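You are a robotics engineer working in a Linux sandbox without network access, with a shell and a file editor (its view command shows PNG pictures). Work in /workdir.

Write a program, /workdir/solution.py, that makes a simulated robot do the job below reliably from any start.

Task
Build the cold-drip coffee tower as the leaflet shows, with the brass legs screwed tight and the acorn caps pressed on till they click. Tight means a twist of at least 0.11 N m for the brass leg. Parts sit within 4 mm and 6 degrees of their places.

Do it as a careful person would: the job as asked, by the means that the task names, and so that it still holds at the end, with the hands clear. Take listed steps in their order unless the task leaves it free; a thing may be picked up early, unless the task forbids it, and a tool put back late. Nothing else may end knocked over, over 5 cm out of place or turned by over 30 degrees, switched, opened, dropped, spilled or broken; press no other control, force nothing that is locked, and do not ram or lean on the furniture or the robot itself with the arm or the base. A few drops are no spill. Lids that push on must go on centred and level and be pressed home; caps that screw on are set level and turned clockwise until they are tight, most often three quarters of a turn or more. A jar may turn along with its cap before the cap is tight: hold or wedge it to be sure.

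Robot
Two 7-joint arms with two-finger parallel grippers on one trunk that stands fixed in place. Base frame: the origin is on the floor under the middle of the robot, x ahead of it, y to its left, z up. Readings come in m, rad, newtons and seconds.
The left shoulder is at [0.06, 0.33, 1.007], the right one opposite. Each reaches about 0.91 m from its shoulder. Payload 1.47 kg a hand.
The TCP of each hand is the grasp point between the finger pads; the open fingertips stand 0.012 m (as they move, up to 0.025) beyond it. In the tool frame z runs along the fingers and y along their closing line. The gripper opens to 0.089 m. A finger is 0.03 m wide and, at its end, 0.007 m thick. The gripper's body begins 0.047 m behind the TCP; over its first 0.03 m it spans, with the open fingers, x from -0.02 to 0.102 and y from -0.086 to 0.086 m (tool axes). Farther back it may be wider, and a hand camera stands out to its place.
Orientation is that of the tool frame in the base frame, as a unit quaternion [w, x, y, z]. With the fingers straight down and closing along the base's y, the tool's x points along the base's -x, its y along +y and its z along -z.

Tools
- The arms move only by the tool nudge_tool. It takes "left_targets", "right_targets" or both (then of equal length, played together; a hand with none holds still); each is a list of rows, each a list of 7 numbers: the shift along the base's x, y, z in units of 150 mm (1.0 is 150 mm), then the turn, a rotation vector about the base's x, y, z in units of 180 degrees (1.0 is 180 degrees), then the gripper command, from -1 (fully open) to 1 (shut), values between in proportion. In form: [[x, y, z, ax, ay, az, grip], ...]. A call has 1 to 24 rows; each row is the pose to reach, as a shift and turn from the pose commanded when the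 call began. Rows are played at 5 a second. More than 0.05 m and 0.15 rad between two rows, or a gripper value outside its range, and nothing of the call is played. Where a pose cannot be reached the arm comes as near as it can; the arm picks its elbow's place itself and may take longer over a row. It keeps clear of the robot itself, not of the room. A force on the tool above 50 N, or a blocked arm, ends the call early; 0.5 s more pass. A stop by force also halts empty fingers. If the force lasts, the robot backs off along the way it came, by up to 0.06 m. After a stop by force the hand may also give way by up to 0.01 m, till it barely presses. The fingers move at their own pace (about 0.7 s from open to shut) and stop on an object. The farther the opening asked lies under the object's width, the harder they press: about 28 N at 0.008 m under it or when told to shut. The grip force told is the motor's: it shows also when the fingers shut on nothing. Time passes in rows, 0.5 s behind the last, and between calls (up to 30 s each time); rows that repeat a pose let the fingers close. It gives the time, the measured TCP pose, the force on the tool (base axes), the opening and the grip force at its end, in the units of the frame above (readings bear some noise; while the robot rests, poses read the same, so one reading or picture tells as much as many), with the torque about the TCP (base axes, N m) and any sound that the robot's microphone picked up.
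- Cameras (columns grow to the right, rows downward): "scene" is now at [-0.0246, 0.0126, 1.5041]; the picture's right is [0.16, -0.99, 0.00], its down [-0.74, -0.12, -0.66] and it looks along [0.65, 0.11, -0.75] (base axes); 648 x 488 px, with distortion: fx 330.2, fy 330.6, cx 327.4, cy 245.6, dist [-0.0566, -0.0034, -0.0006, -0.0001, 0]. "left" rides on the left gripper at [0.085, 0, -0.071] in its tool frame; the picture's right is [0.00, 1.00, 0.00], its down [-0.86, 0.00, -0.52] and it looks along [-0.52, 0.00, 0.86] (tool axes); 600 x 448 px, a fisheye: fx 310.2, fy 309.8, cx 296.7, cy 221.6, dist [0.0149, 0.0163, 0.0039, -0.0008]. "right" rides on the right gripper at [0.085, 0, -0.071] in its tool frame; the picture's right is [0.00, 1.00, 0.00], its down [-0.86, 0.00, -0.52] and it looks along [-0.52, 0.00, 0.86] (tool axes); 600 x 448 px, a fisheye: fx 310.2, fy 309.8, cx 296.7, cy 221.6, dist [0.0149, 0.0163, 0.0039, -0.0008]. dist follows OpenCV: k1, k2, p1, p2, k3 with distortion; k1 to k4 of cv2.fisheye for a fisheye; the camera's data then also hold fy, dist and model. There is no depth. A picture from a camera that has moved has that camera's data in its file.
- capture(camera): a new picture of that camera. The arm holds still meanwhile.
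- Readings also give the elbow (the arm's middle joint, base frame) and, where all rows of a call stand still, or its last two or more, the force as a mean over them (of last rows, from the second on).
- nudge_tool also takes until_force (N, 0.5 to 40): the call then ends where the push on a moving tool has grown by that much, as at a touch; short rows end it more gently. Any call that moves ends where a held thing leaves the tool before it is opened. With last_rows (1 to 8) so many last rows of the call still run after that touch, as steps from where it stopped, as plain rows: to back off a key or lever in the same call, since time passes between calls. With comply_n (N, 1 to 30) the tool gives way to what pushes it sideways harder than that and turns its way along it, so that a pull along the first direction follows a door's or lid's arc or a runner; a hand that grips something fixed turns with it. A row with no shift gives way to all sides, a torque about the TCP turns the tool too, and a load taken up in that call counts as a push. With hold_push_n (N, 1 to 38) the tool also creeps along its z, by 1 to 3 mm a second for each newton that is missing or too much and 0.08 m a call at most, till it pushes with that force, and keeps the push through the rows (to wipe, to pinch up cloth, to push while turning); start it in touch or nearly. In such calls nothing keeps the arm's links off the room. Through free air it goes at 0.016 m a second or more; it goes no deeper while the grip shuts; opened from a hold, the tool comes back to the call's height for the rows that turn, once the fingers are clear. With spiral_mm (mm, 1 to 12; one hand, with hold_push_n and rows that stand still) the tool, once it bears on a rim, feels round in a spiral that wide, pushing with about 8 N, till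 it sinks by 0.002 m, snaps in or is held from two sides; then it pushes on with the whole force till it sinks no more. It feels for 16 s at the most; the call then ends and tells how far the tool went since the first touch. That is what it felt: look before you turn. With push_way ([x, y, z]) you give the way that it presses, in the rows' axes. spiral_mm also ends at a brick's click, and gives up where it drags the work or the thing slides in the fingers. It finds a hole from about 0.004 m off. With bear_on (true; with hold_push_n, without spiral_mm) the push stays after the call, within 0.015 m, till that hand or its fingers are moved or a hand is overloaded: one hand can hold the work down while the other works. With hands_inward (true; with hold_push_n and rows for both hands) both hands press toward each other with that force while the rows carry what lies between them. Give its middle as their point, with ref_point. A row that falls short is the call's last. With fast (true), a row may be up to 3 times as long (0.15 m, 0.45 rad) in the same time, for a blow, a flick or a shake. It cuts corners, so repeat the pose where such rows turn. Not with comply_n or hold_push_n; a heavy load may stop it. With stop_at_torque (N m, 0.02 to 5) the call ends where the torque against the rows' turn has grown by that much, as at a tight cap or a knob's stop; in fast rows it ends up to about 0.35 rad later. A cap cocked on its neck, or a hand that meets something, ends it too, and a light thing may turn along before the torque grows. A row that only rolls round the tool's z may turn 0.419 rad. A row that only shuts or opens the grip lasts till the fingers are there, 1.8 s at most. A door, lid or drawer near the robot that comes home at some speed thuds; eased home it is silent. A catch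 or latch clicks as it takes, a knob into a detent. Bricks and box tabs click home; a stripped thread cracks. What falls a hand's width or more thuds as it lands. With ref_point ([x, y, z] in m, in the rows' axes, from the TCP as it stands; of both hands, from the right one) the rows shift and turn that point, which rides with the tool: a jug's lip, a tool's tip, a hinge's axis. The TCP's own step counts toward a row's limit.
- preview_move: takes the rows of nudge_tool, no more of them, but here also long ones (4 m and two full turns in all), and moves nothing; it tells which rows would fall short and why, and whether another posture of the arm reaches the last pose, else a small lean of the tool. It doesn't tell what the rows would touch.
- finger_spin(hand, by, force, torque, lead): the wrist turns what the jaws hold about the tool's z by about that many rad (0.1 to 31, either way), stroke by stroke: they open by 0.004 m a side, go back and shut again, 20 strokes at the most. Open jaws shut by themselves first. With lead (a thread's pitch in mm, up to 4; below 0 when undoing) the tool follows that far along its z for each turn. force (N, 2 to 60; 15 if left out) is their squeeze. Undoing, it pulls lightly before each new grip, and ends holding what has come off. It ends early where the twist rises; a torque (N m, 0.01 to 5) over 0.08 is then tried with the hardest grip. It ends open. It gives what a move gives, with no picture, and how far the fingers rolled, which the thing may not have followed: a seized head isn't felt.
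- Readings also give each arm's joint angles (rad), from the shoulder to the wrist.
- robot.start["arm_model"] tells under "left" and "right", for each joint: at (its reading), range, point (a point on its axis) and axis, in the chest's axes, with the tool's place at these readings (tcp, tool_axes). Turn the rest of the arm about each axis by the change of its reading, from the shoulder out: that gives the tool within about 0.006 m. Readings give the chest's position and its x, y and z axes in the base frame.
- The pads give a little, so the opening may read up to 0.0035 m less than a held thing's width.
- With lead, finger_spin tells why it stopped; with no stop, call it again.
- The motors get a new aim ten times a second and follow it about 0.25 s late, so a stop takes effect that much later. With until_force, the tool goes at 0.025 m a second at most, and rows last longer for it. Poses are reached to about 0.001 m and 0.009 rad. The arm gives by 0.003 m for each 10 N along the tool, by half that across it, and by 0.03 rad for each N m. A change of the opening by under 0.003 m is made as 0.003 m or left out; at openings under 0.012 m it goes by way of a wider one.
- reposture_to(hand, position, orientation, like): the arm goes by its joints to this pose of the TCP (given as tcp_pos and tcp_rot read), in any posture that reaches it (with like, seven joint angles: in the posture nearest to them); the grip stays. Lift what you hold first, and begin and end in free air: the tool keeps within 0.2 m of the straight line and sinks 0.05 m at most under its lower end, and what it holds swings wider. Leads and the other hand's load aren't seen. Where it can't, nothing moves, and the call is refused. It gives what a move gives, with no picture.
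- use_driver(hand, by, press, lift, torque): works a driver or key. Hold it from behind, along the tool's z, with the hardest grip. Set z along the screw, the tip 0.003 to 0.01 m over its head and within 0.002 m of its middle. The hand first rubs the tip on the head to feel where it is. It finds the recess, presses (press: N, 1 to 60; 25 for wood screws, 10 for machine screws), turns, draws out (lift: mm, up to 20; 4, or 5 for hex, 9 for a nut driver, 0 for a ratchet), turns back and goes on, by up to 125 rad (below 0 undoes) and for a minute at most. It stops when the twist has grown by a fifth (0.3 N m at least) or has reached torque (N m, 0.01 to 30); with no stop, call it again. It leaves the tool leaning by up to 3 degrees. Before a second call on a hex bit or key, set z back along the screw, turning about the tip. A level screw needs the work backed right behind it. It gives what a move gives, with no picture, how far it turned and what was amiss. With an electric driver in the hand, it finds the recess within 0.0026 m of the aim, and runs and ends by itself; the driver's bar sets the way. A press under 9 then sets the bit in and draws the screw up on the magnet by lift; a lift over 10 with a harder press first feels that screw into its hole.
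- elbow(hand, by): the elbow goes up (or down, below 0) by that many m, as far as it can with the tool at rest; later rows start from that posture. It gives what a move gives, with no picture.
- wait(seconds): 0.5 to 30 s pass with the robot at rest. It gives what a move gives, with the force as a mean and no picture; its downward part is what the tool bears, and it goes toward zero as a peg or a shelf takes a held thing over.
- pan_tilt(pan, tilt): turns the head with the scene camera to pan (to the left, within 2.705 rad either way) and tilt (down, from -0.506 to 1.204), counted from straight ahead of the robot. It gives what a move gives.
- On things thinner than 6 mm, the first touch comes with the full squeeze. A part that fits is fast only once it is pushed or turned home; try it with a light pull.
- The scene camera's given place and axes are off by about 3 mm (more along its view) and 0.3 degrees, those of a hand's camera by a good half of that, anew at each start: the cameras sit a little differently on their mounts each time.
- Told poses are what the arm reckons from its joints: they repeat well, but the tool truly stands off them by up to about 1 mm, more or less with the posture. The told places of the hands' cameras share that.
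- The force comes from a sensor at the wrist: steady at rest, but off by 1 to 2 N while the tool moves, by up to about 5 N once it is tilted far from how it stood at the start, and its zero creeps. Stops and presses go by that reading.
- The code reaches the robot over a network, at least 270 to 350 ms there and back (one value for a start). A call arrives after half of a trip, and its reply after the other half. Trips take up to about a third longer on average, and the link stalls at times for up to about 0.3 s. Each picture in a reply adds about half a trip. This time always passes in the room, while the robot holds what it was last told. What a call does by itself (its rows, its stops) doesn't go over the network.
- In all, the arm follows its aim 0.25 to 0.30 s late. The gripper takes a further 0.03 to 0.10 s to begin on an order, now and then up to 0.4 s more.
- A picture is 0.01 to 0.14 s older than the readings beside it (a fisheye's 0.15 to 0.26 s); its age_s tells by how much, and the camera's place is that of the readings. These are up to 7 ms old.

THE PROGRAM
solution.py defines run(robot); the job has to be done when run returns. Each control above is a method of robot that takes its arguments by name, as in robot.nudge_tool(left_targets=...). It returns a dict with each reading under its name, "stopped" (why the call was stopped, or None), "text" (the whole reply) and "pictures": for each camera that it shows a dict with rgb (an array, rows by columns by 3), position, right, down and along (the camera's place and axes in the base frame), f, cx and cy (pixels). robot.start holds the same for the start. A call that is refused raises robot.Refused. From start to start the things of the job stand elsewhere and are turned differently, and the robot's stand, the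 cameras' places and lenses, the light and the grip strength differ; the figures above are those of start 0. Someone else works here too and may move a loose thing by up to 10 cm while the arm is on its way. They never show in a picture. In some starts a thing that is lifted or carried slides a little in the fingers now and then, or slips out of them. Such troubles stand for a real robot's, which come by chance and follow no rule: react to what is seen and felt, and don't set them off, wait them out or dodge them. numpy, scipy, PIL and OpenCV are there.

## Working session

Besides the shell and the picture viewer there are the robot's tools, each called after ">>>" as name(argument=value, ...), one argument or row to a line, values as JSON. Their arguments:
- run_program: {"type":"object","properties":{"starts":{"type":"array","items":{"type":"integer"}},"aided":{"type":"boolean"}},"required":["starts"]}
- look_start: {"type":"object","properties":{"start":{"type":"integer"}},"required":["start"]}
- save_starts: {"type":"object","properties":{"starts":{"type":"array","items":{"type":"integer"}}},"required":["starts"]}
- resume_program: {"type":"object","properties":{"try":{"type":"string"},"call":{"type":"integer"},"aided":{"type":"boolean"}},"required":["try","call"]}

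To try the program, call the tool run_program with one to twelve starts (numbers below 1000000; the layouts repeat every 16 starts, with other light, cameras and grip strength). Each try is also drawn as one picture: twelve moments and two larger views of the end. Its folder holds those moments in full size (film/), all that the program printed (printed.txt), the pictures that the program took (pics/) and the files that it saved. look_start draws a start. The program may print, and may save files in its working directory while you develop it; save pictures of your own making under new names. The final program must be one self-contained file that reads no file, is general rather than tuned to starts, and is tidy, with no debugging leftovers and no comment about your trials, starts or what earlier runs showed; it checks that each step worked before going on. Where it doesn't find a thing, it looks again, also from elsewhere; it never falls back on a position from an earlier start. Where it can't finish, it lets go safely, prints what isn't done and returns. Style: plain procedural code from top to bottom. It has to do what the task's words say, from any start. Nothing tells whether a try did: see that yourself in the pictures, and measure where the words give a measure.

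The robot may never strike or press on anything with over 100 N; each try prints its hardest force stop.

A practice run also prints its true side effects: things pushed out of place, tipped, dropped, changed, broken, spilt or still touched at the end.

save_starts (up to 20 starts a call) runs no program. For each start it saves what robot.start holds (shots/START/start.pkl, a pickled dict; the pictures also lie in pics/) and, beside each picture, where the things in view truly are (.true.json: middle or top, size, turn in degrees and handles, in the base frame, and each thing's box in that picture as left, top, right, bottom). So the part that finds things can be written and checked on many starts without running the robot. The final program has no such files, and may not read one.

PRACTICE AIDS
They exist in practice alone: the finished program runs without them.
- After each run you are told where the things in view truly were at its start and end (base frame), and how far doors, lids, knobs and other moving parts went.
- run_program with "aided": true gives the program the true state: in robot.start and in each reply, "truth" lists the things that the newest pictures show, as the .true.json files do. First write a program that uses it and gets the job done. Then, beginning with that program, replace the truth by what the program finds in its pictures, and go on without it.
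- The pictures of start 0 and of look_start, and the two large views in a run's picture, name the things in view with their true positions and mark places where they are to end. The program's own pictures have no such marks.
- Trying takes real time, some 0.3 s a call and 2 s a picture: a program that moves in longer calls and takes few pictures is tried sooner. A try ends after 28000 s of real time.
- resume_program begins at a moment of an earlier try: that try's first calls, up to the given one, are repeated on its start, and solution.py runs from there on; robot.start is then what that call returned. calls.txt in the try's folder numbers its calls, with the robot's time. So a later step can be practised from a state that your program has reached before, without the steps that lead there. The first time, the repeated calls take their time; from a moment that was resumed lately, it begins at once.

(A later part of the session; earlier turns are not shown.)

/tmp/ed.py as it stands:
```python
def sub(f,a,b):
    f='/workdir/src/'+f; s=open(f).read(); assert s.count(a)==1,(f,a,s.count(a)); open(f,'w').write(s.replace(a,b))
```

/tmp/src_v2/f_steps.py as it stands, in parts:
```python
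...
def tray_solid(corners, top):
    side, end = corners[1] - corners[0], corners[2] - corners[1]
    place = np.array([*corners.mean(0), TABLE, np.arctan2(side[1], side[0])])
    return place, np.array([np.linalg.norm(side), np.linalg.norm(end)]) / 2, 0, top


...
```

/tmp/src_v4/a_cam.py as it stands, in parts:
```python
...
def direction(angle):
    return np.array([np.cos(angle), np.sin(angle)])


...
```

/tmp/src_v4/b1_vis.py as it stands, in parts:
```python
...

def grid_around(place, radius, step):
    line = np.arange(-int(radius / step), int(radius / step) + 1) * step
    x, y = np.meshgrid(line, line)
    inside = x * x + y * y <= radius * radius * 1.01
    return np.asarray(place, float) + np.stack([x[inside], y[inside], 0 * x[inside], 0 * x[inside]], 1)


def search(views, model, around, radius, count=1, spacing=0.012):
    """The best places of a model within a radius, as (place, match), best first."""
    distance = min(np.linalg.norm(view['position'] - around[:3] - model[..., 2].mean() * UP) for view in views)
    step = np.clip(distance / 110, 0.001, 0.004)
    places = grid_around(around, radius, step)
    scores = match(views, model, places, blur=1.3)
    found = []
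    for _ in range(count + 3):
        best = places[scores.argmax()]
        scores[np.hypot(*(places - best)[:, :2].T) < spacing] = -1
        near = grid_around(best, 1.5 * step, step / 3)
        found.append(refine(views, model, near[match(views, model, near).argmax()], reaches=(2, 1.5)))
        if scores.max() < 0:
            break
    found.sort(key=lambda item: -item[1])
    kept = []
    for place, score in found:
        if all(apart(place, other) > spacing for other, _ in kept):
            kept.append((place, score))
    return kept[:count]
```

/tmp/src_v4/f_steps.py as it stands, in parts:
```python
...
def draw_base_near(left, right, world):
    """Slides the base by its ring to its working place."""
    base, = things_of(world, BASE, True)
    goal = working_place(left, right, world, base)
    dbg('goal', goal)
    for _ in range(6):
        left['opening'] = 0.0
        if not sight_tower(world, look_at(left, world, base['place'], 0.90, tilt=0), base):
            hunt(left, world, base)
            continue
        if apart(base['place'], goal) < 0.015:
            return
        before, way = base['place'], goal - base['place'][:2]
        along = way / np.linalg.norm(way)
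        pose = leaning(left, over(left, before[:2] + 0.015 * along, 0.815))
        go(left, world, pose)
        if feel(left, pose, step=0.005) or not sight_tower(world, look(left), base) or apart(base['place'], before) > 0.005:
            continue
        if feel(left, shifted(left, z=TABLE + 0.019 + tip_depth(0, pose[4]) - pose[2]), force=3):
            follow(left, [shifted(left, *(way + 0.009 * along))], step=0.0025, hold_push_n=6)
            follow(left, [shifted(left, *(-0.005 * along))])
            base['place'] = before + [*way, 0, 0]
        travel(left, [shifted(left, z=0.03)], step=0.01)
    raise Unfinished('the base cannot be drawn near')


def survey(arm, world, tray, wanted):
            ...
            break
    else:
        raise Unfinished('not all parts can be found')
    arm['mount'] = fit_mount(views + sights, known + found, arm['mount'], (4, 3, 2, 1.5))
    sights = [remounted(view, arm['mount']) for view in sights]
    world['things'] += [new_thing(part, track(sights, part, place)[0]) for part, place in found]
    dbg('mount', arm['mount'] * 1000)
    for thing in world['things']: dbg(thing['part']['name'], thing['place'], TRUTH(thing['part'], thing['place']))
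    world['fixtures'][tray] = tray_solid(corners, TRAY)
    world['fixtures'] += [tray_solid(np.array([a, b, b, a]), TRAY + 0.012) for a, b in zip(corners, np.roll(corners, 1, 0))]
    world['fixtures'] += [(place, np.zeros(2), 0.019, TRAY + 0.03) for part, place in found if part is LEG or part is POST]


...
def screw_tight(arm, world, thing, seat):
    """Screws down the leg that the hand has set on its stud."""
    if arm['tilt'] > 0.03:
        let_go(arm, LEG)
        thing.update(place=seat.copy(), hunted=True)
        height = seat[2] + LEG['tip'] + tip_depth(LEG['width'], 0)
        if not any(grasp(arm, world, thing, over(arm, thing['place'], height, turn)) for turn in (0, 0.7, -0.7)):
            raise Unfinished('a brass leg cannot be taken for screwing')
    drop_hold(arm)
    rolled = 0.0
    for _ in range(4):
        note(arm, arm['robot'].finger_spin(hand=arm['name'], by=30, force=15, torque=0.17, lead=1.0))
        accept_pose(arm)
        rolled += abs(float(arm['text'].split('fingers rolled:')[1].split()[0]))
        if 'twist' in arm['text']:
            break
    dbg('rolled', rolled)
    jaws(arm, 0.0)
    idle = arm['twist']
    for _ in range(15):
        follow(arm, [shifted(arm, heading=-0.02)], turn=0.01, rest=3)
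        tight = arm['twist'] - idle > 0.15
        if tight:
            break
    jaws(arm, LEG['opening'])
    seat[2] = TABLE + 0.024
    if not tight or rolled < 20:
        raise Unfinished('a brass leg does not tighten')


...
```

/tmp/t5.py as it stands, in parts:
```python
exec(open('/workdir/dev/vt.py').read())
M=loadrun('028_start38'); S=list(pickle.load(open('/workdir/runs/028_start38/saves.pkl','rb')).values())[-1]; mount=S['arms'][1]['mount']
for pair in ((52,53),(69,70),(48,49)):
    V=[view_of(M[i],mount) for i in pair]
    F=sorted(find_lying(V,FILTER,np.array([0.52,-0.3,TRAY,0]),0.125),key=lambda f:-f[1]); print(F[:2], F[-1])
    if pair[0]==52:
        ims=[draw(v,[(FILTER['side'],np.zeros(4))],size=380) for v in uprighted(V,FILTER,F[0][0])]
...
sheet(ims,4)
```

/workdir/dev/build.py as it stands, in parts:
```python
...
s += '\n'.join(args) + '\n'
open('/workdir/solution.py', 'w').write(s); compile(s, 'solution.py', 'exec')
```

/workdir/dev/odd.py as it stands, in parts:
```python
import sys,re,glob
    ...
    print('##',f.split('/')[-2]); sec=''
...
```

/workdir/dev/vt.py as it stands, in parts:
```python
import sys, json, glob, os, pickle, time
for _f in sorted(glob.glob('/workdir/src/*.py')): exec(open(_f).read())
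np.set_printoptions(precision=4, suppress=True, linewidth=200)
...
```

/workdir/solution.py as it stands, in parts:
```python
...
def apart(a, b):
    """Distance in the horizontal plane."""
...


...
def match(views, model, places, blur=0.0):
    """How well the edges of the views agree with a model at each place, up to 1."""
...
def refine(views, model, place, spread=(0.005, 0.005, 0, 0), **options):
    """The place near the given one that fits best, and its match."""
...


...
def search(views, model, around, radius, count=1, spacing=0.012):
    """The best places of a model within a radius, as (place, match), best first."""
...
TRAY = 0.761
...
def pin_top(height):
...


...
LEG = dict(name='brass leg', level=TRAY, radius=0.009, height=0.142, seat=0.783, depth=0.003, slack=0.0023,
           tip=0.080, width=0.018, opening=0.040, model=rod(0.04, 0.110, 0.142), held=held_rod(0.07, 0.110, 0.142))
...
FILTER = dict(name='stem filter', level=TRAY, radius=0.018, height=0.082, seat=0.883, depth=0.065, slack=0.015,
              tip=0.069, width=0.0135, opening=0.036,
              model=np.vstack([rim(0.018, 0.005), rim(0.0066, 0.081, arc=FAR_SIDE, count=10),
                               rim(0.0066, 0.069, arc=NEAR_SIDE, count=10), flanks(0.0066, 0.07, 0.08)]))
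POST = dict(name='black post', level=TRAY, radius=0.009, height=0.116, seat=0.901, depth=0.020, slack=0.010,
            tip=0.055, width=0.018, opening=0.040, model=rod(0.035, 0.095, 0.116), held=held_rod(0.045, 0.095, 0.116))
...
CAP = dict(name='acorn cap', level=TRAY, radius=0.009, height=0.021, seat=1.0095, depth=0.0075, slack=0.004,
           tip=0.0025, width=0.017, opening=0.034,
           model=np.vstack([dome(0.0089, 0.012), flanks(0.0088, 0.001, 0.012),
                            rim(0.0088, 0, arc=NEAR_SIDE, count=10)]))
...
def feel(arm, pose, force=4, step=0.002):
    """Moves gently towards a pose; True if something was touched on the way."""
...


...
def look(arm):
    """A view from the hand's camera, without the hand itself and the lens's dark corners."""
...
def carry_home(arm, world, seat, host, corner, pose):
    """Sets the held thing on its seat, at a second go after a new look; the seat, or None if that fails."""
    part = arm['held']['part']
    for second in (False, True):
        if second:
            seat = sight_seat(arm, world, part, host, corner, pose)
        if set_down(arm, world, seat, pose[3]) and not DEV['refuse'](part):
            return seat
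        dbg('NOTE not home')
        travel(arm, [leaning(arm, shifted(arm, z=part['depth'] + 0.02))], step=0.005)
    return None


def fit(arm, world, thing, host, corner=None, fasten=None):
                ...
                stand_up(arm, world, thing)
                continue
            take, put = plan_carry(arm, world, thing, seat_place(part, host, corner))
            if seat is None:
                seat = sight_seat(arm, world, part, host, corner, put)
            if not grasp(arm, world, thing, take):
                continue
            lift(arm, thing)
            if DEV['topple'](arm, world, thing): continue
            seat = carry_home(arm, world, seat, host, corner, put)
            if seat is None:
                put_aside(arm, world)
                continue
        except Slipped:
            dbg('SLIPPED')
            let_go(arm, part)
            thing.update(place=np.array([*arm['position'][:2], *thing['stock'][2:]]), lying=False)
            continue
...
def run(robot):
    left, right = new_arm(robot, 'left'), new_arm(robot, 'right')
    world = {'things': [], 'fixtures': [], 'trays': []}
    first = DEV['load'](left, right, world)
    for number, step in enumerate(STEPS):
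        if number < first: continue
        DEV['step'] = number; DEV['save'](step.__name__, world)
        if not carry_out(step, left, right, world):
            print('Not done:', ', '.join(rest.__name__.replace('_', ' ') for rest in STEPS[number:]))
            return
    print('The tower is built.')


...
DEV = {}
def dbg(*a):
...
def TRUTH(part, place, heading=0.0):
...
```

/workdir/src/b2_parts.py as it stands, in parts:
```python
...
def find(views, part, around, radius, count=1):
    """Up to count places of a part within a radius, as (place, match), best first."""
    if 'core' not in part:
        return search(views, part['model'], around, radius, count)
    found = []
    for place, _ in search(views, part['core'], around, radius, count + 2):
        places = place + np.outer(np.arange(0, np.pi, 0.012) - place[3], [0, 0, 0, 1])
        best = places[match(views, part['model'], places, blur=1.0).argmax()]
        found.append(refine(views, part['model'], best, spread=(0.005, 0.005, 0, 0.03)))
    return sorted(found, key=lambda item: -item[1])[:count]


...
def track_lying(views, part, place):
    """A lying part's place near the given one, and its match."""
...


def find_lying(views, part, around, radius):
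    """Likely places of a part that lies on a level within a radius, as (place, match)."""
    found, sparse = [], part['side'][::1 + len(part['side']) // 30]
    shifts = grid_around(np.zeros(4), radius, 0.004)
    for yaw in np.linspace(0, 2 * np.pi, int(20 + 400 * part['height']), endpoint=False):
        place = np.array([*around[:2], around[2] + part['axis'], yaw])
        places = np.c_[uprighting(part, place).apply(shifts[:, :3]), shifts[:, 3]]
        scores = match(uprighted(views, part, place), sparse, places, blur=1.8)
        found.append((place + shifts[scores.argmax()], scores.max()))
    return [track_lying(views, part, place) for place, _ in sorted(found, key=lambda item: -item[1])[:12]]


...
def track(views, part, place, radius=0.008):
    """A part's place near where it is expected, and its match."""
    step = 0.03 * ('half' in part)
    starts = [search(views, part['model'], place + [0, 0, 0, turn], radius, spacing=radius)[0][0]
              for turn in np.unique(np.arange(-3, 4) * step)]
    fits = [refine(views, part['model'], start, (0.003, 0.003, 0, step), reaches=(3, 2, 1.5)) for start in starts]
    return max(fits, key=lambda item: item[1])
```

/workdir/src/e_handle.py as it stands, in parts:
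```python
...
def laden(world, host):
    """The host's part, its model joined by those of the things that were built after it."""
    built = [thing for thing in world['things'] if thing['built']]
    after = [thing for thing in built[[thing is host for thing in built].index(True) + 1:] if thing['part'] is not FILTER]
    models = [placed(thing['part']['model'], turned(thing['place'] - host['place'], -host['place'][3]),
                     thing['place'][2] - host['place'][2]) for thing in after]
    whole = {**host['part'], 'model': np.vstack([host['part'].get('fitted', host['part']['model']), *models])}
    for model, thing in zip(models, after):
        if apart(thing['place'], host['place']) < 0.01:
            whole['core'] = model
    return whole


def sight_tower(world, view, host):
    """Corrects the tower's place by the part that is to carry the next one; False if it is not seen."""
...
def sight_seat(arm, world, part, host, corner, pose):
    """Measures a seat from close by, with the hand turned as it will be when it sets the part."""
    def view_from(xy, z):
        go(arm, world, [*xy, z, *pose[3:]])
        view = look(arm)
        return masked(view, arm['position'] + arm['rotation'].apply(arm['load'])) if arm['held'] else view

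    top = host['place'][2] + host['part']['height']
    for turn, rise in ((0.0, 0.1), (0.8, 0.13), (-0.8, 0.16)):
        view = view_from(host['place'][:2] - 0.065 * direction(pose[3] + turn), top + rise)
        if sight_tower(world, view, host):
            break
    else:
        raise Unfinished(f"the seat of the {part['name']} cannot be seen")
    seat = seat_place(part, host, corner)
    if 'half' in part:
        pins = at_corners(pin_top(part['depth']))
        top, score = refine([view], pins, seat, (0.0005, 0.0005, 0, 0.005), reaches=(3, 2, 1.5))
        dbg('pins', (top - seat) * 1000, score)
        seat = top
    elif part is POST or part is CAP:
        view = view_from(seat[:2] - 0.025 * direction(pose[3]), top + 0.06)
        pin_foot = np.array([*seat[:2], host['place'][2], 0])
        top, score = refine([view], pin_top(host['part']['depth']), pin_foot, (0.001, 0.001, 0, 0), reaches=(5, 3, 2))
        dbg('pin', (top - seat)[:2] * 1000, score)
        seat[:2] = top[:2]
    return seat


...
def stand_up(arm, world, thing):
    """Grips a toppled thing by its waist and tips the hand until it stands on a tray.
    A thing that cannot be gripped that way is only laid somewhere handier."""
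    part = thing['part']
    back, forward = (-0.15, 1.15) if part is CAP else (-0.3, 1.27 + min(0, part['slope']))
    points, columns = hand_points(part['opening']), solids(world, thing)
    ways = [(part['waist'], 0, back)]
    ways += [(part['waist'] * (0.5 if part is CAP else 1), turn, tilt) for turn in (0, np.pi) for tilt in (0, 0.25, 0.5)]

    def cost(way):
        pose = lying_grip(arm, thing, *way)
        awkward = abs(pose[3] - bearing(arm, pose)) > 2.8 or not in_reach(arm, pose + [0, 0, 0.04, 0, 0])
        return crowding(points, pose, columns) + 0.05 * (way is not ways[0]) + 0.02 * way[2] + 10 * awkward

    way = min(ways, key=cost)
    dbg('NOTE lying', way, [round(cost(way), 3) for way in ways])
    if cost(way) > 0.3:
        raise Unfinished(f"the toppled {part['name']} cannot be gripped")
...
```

```bash
cd /workdir && cat > /tmp/e4.py <<'E'
exec(open('/tmp/ed.py').read())
sub('b2_parts.py','''    return [track_lying(views, part, place) for place, _ in sorted(found, key=lambda item: -item[1])[:12]]''',
'''    found = best_first(track_lying(views, part, place) for place, _ in best_first(found)[:12])
    end_for_end = [place + [*((part['height'] - 2 * part['waist']) * direction(place[3])), 0, np.pi]
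                   for place, _ in found[:4]]
    return found + [track_lying(views, part, place) for place in end_for_end]''')
sub('b2_parts.py',"    return sorted(found, key=lambda item: -item[1])[:count]","    return best_first(found)[:count]")
sub('b2_parts.py',"    return max(fits, key=lambda item: item[1])","    return best_first(fits)[0]")
sub('b1_vis.py',"""    found.sort(key=lambda item: -item[1])
    kept = []
    for place, score in found:""","""    kept = []
    for place, score in best_first(found):""")
sub('b1_vis.py',"""def grid_around(""","""def best_first(found):
    return sorted(found, key=lambda item: -item[1])


def grid_around(""")
E
python3 /tmp/e4.py; python3 /tmp/t5.py | grep array | cut -c1-150;  python3 dev/build.py 029_start63 set_cup "DEV['TOPPLE']={'grounds cup':[(0,1.1)],'stem filter':[(0.3,1.0)],'black post':[(0,0.9)],'drip tank':[(0.3,0.9)]}"
```

```text
[(array([ 0.441 , -0.2971,  0.7677,  9.338 ]), 0.38559688615723003), (array([ 0.4415, -0.2973,  0.768 ,  3.0614]), 0.3680071713793879)] (array([ 0.582
[(array([ 0.4418, -0.2936,  0.7683,  2.979 ]), 0.5840192530597407), (array([ 0.4417, -0.2935,  0.7684,  2.9734]), 0.5716880301292627)] (array([ 0.4304
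[(array([ 0.4416, -0.2936,  0.7683,  2.9369]), 0.5579402370520722), (array([ 0.4415, -0.2936,  0.7682,  9.2198]), 0.5569397277862587)] (array([ 0.4249
(array([ 0.5134, -0.3517,  0.7972,  3.7198]), 0.5641905152217603)
resume at call 208
```

>>> resume_program(
  try="029_start63",
  call=208,
  aided=true,
)

```text
start 63: the program ran to its end; ended at 1907 s after 529 calls; force stops 0; side effects: none; picture: runs/031_start63/film.png
truly, at the start (base frame, m): coffee tower base middle [0.66, 0.079, 0.77], turned 92.0 degrees; wide-hole shelf middle [0.529, 0.433, 0.785], turned -84.0 degrees; narrow-hole shelf middle [0.692, 0.448, 0.785], turned -84.0 degrees; black post middle [0.477, -0.094, 0.819], turned -90.0 degrees; black post middle [0.557, -0.093, 0.819], turned -90.0 degrees; black post middle [0.637, -0.093, 0.819], turned -90.0 degrees; black post middle [0.717, -0.093, 0.819], turned -90.0 degrees; cold brew carafe middle [0.483, -0.272, 0.801], turned -90.0 degrees; grounds cup middle [0.593, -0.281, 0.795], turned -90.0 degrees; stem filter middle [0.537, -0.195, 0.802], turned -90.0 degrees; drip tank middle [0.713, -0.268, 0.811], turned -90.0 degrees; drip tank lid middle [0.675, -0.167, 0.777], turned -90.0 degrees; brass leg middle [0.504, 0.294, 0.832], turned -84.0 degrees; brass leg middle [0.584, 0.301, 0.832], turned -84.0 degrees; brass leg middle [0.663, 0.309, 0.832], turned -84.0 degrees; brass leg middle [0.743, 0.317, 0.832], turned -84.0 degrees
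truly, at the end (base frame, m): coffee tower base middle [0.54, 0.1, 0.77], turned 92.0 degrees; wide-hole shelf middle [0.541, 0.1, 0.895], turned 92.0 degrees; narrow-hole shelf middle [0.54, 0.1, 1.002], turned 92.0 degrees; black post middle [0.494, 0.041, 0.959], turned -79.0 degrees; black post middle [0.59, 0.044, 0.959], turned -106.0 degrees; black post middle [0.49, 0.156, 0.959], turned -64.0 degrees; black post middle [0.586, 0.16, 0.959], turned 93.0 degrees; cold brew carafe middle [0.54, 0.1, 0.819], turned -10.0 degrees; grounds cup middle [0.54, 0.101, 0.913], turned 108.0 degrees; stem filter middle [0.54, 0.099, 0.924], turned 115.0 degrees; drip tank middle [0.54, 0.1, 1.034], turned 39.0 degrees; drip tank lid middle [0.541, 0.101, 1.093], turned -64.0 degrees; brass leg middle [0.59, 0.044, 0.85], turned -108.0 degrees; brass leg middle [0.586, 0.16, 0.85], turned -97.0 degrees; brass leg middle [0.494, 0.041, 0.85], turned -112.0 degrees; brass leg middle [0.49, 0.157, 0.85], turned -103.0 degrees
The tower is built.
```

```bash
cd /workdir && python3 dev/odd.py 031 | cut -c1-190
```

```text
## 031_start63
set_cup  > NOTE topple 0 1.1
set_cup  > NOTE aside [ 0.506 -0.2468 0.8192 0.1845 1.1 ] [ 0.593 -0.2817 0.761 0. ] 0.02393 60
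set_cup  > hunt grounds cup 0.5805 [ 0.5156 -0.2488 0.8045 3.3577] True other 0.3005
set_cup  > NOTE lying (0.055, 3.141592653589793, 0.25) [np.float64(10.004), np.float64(10.09), np.float64(10.193), np.float64(10.226), np.float64(0.09), np.float64(0.065), np.float64(0.068)]
set_cup  > NOTE aside [ 0.5975 -0.266 0.8267 1.7641 0.25 ] [ 0.593 -0.2817 0.761 0. ] 0.02163 120
set_cup  > hunt grounds cup 0.5864 [ 0.6012 -0.2599 0.8047 4.9128] True other 0.2757
set_cup  > NOTE lying (0.055, 0, -0.3) [np.float64(0.006), np.float64(0.058), np.float64(0.057), np.float64(0.064), np.float64(0.058), np.float64(0.066), np.float64(0.074)]
set_cup  > sighted grounds cup [ 0.2 -0.2 0.2 5.5] 0.3809 TRUE-est -3.8 19.3 z-60.4 tilt 63
set_cup  > NOTE aside [ 0.6245 -0.2391 0.8285 -0.3472 0.8 ] [ 0.593 -0.2817 0.761 0. ] 0.01285 180
set_cup  > hunt grounds cup 0.8169 [ 0.6343 -0.2424 0.761 0. ] False other 0
set_cup  > sighted grounds cup [3.2 2.1 0. 0. ] 0.03161 TRUE-est -63.4 -26.6 z0.0 tilt 0
set_cup  > hunt grounds cup 0.8333 [ 0.5738 -0.2673 0.761 0. ] False other 0
set_filter  > NOTE topple 0.3 1
set_filter  > NOTE aside [ 0.5013 -0.2014 0.8271 0.6123 1.05 ] [ 0.5378 -0.1957 0.761 0. ] 0.012 96
set_filter  > hunt stem filter 0.6215 [ 0.4916 -0.2082 0.7679 3.7523] True other 0.2541
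set_filter  > NOTE lying (0.078, 3.141592653589793, 0) [np.float64(10.003), np.float64(10.059), np.float64(10.064), np.float64(10.073), np.float64(0.059), np.float64(0.064), np.float64(0.07)
set_filter  > NOTE aside [ 0.5319 -0.1995 0.7987 -1.4052 0. ] [ 0.5378 -0.1957 0.761 0. ] 0.012 192
set_filter  > hunt stem filter 0.6523 [ 0.5323 -0.1982 0.7676 1.742 ] True other 0.2588
set_filter  > NOTE lying (0.078, 0, -0.3) [np.float64(0.015), np.float64(0.067), np.float64(0.065), np.float64(0.07), np.float64(0.06), np.float64(0.065), np.float64(0.118)]
set_filter  > NOTE aside [ 0.5392 -0.2001 0.848 0.2635 1.27 ] [ 0.5378 -0.1957 0.761 0. ] 0.012 288
set_filter  > hunt stem filter 0.8842 [ 0.5513 -0.1968 0.761 0. ] False other 0
set_filter  > hold stem filter [ 0.7 -0.4 0.5 0. -3.2] 0.7749 [ 1.1 -0.4 1. 0. -3.2] 0.7763 TRUE-est 1.4 0.1 z-1.9 tilt 3
ost4  > NOTE topple 0 0.9
ost4  > NOTE aside [ 0.5982 -0.2367 0.8195 0.1716 1.15 ] [ 0.7174 -0.0934 0.761 0. ] 0.012 100
ost4  > hunt black post 0.7476 [ 0.598 -0.2368 0.7701 3.3276] True other 0.258
ost4  > NOTE lying (0.075, 3.141592653589793, 0.5) [np.float64(10.012), np.float64(10.068), np.float64(10.077), np.float64(10.207), np.float64(0.158), np.float64(0.081), np.float64(0.078)]
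ost4  > NOTE aside [ 0.5832 -0.2611 0.7911 1.7846 0.5 ] [ 0.7174 -0.0934 0.761 0. ] 0.012 200
ost4  > hunt black post 0.7567 [ 0.5842 -0.2494 0.7705 4.9329] True other 0.2528
ost4  > NOTE lying (0.075, 0, -0.3) [np.float64(0.002), np.float64(0.058), np.float64(0.063), np.float64(0.068), np.float64(0.058), np.float64(0.063), np.float64(0.068)]
ost4  > NOTE aside [ 0.5968 -0.1791 0.8436 0.2739 1.27 ] [ 0.7174 -0.0934 0.761 0. ] 0.012 300
ost4  > hunt black post 0.7438 [ 0.6185 -0.1734 0.761 0. ] False other 0.3527
ost4  > hold black post [-0.1 -0.3 0.4 0. -3.3] 0.3909 [ -0.5 -0.3 -0.1 0. -10.5] 0.4107 TRUE-est 1.1 0.5 z-0.3 tilt 3
ost3  > hold black post [ 0.3 0.1 0.9 0. -6.4] 0.6137 [ -0.3 0.1 0.5 0. -12.8] 0.6123 TRUE-est 0.7 0.4 z-0.7 tilt 3
ost2  > hold black post [ 0.3 0.3 0.5 0. -3.9] 0.5361 [ 0.4 0.1 0.6 0. -8. ] 0.5664 TRUE-est 1.3 0.0 z-0.3 tilt 2
cap3  > hold acorn cap [-0.5 -0.2 0.1 0. 0.5] 0.8697 [-0.8 -0.2 -0.3 0. -0.6] 0.8674 TRUE-est -113.5 83.0 z-40.1 tilt 0
cap2  > hold acorn cap [ 0.2 -0.1 -0.1 0. -0.2] 0.8594 [ 0.6 -0.1 0.3 0. 3.6] 0.8635 TRUE-est -45.2 18.4 z-40.1 tilt 0
set_tank  > NOTE topple 0.3 0.9
set_tank  > NOTE aside [ 0.663 -0.2624 0.8468 0.4278 1.1 ] [ 0.7132 -0.2686 0.761 0. ] 0.012 69
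set_tank  > hunt drip tank 0.7023 [ 0.7068 -0.217 0.761 0. ] False other 0.2533
set_tank  > hold drip tank [ 0.3 -0.1 1.4 0. -0.9] 0.7352 [ 0.7 -0.1 2.4 0. 0.3] 0.7448 TRUE-est 0.6 0.7 z-2.4 tilt 1
```

```bash
cd /workdir && cat > dev/final.py <<'E'
"""Builds the clean solution.py from src/."""
import ast, glob, re
s = '\n\n'.join(open(f).read().rstrip('\n') + '\n' for f in sorted(glob.glob('/workdir/src/*.py')))
s = s.replace(" and not DEV['refuse'](part)", '')
for line in ("    first = DEV['load'](left, right, world)\n", "        if number < first: continue\n",
             "        DEV['step'] = number; DEV['save'](step.__name__, world)\n",
             "            if DEV['topple'](arm, world, thing): continue\n"):
    assert s.count(line) == 1, line
    s = s.replace(line, '')
def is_dev(n):
    return isinstance(n, ast.Expr) and isinstance(n.value, ast.Call) and re.match(r'dbg|DEV', ast.unparse(n.value.func))
drop = set()
for n in ast.walk(ast.parse(s)):
    if is_dev(n): drop |= set(range(n.lineno, n.end_lineno + 1))
s = ''.join(l for i, l in enumerate(s.splitlines(True), 1) if i not in drop)
assert not re.search('dbg|DEV|TRUTH', s)
compile(s, 'solution.py', 'exec'); open('/workdir/solution.py', 'w').write(s)
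for i, l in enumerate(s.splitlines(), 1):
    if len(l) > 120: print('long', i, l.strip()[:60])
tree = ast.parse(s)
loads = [n.id for n in ast.walk(tree) if isinstance(n, ast.Name) and isinstance(n.ctx, ast.Load)]
for n in tree.body:
    if isinstance(n, ast.FunctionDef):
        used = {m.id for m in ast.walk(n) if isinstance(m, ast.Name) and isinstance(m.ctx, ast.Load)}
        stored = {m.id for m in ast.walk(n) if isinstance(m, ast.Name) and isinstance(m.ctx, ast.Store)} | {a.arg for a in n.args.args}
        if stored - used - {'_', 'left', 'right'}: print('unused in', n.name, stored - used - {'_'})
        if n.name not in loads and n.name != 'run': print('unused function', n.name)
    if isinstance(n, ast.Assign):
        for m in ast.walk(n.targets[0]):
            if isinstance(m, ast.Name) and m.id not in loads: print('unused const', m.id)
print(len(s.splitlines()), 'lines')
E
python3 dev/final.py; grep -h "fingers rolled" runs/029_start58/log.txt | head -3 | cut -c100-400
```

```text
long 940 after = [thing for thing in built[[thing is host for thing i
long 1075 ways += [(part['waist'] * (0.5 if part is CAP else 1), turn,
long 1217 if feel(left, pose, step=0.005) or not sight_tower(world, lo
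long 1256 world['fixtures'] += [tray_solid(np.array([a, b, b, a]), TRA
long 1257 world['fixtures'] += [(place, np.zeros(2), 0.019, TRAY + 0.0
unused in sight_seat {'score'}
1431 lines
: 15, 'torque': 0.17, 'lead': 1.0}  ['fingers rolled: 18.85', 'strokes: 7']
': 15, 'torque': 0.17, 'lead': 1.0} the twist at the wrist rose to the torque asked for ['fingers rolled: 5.411', 'strokes: 4']
': 15, 'torque': 0.17, 'lead': 1.0}  ['fingers rolled: 18.85', 'strokes: 7']
```

```bash
cd /workdir && cat > /tmp/e5.py <<'E'
exec(open('/tmp/ed.py').read())
sub('e_handle.py','''    after = [thing for thing in built[[thing is host for thing in built].index(True) + 1:] if thing['part'] is not FILTER]
''','''    rank = [thing is host for thing in built].index(True)
    after = [thing for thing in built[rank + 1:] if thing['part'] is not FILTER]
''')
sub('e_handle.py','''    ways += [(part['waist'] * (0.5 if part is CAP else 1), turn, tilt) for turn in (0, np.pi) for tilt in (0, 0.25, 0.5)]
''','''    ways += [(part['waist'] * (0.5 if part is CAP else 1), turn, tilt)
             for turn in (0, np.pi) for tilt in (0, 0.25, 0.5)]
''')
sub('f_steps.py','''        if feel(left, pose, step=0.005) or not sight_tower(world, look(left), base) or apart(base['place'], before) > 0.005:
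            continue
''','''        if feel(left, pose, step=0.005) or not sight_tower(world, look(left), base):
            continue
        if apart(base['place'], before) > 0.005:
            continue
''')
sub('f_steps.py','''    world['fixtures'][tray] = tray_solid(corners, TRAY)
    world['fixtures'] += [tray_solid(np.array([a, b, b, a]), TRAY + 0.012) for a, b in zip(corners, np.roll(corners, 1, 0))]
    world['fixtures'] += [(place, np.zeros(2), 0.019, TRAY + 0.03) for part, place in found if part is LEG or part is POST]
''','''    rims = [tray_solid(np.array([a, b, b, a]), TRAY + 0.012) for a, b in zip(corners, np.roll(corners, 1, 0))]
    sockets = [(place, np.zeros(2), 0.019, TRAY + 0.03) for part, place in found if part is LEG or part is POST]
    world['fixtures'][tray] = tray_solid(corners, TRAY)
    world['fixtures'] += rims + sockets
''')
sub('e_handle.py','''        top, score = refine([view], pins, seat, (0.0005, 0.0005, 0, 0.005), reaches=(3, 2, 1.5))
        dbg('pins', (top - seat) * 1000, score)
        seat = top
''','''        seat, _ = refine([view], pins, seat, (0.0005, 0.0005, 0, 0.005), reaches=(3, 2, 1.5))
''')
sub('e_handle.py','''        top, score = refine([view], pin_top(host['part']['depth']), pin_foot, (0.001, 0.001, 0, 0), reaches=(5, 3, 2))
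        dbg('pin', (top - seat)[:2] * 1000, score)
        seat[:2] = top[:2]
''','''        pin_foot, _ = refine([view], pin_top(host['part']['depth']), pin_foot, (0.001, 0.001, 0, 0), reaches=(5, 3, 2))
        seat[:2] = pin_foot[:2]
''')
sub('f_steps.py','''        rolled += abs(float(arm['text'].split('fingers rolled:')[1].split()[0]))
''','''        rolled += sum(abs(float(line.split()[2])) for line in arm['text'].splitlines()
                      if line.startswith('fingers rolled:'))
''')
E
python3 /tmp/e5.py; python3 dev/final.py; cp solution.py /tmp/final_v1.py; cp -r src /tmp/src_v5
```

```text
1436 lines
```

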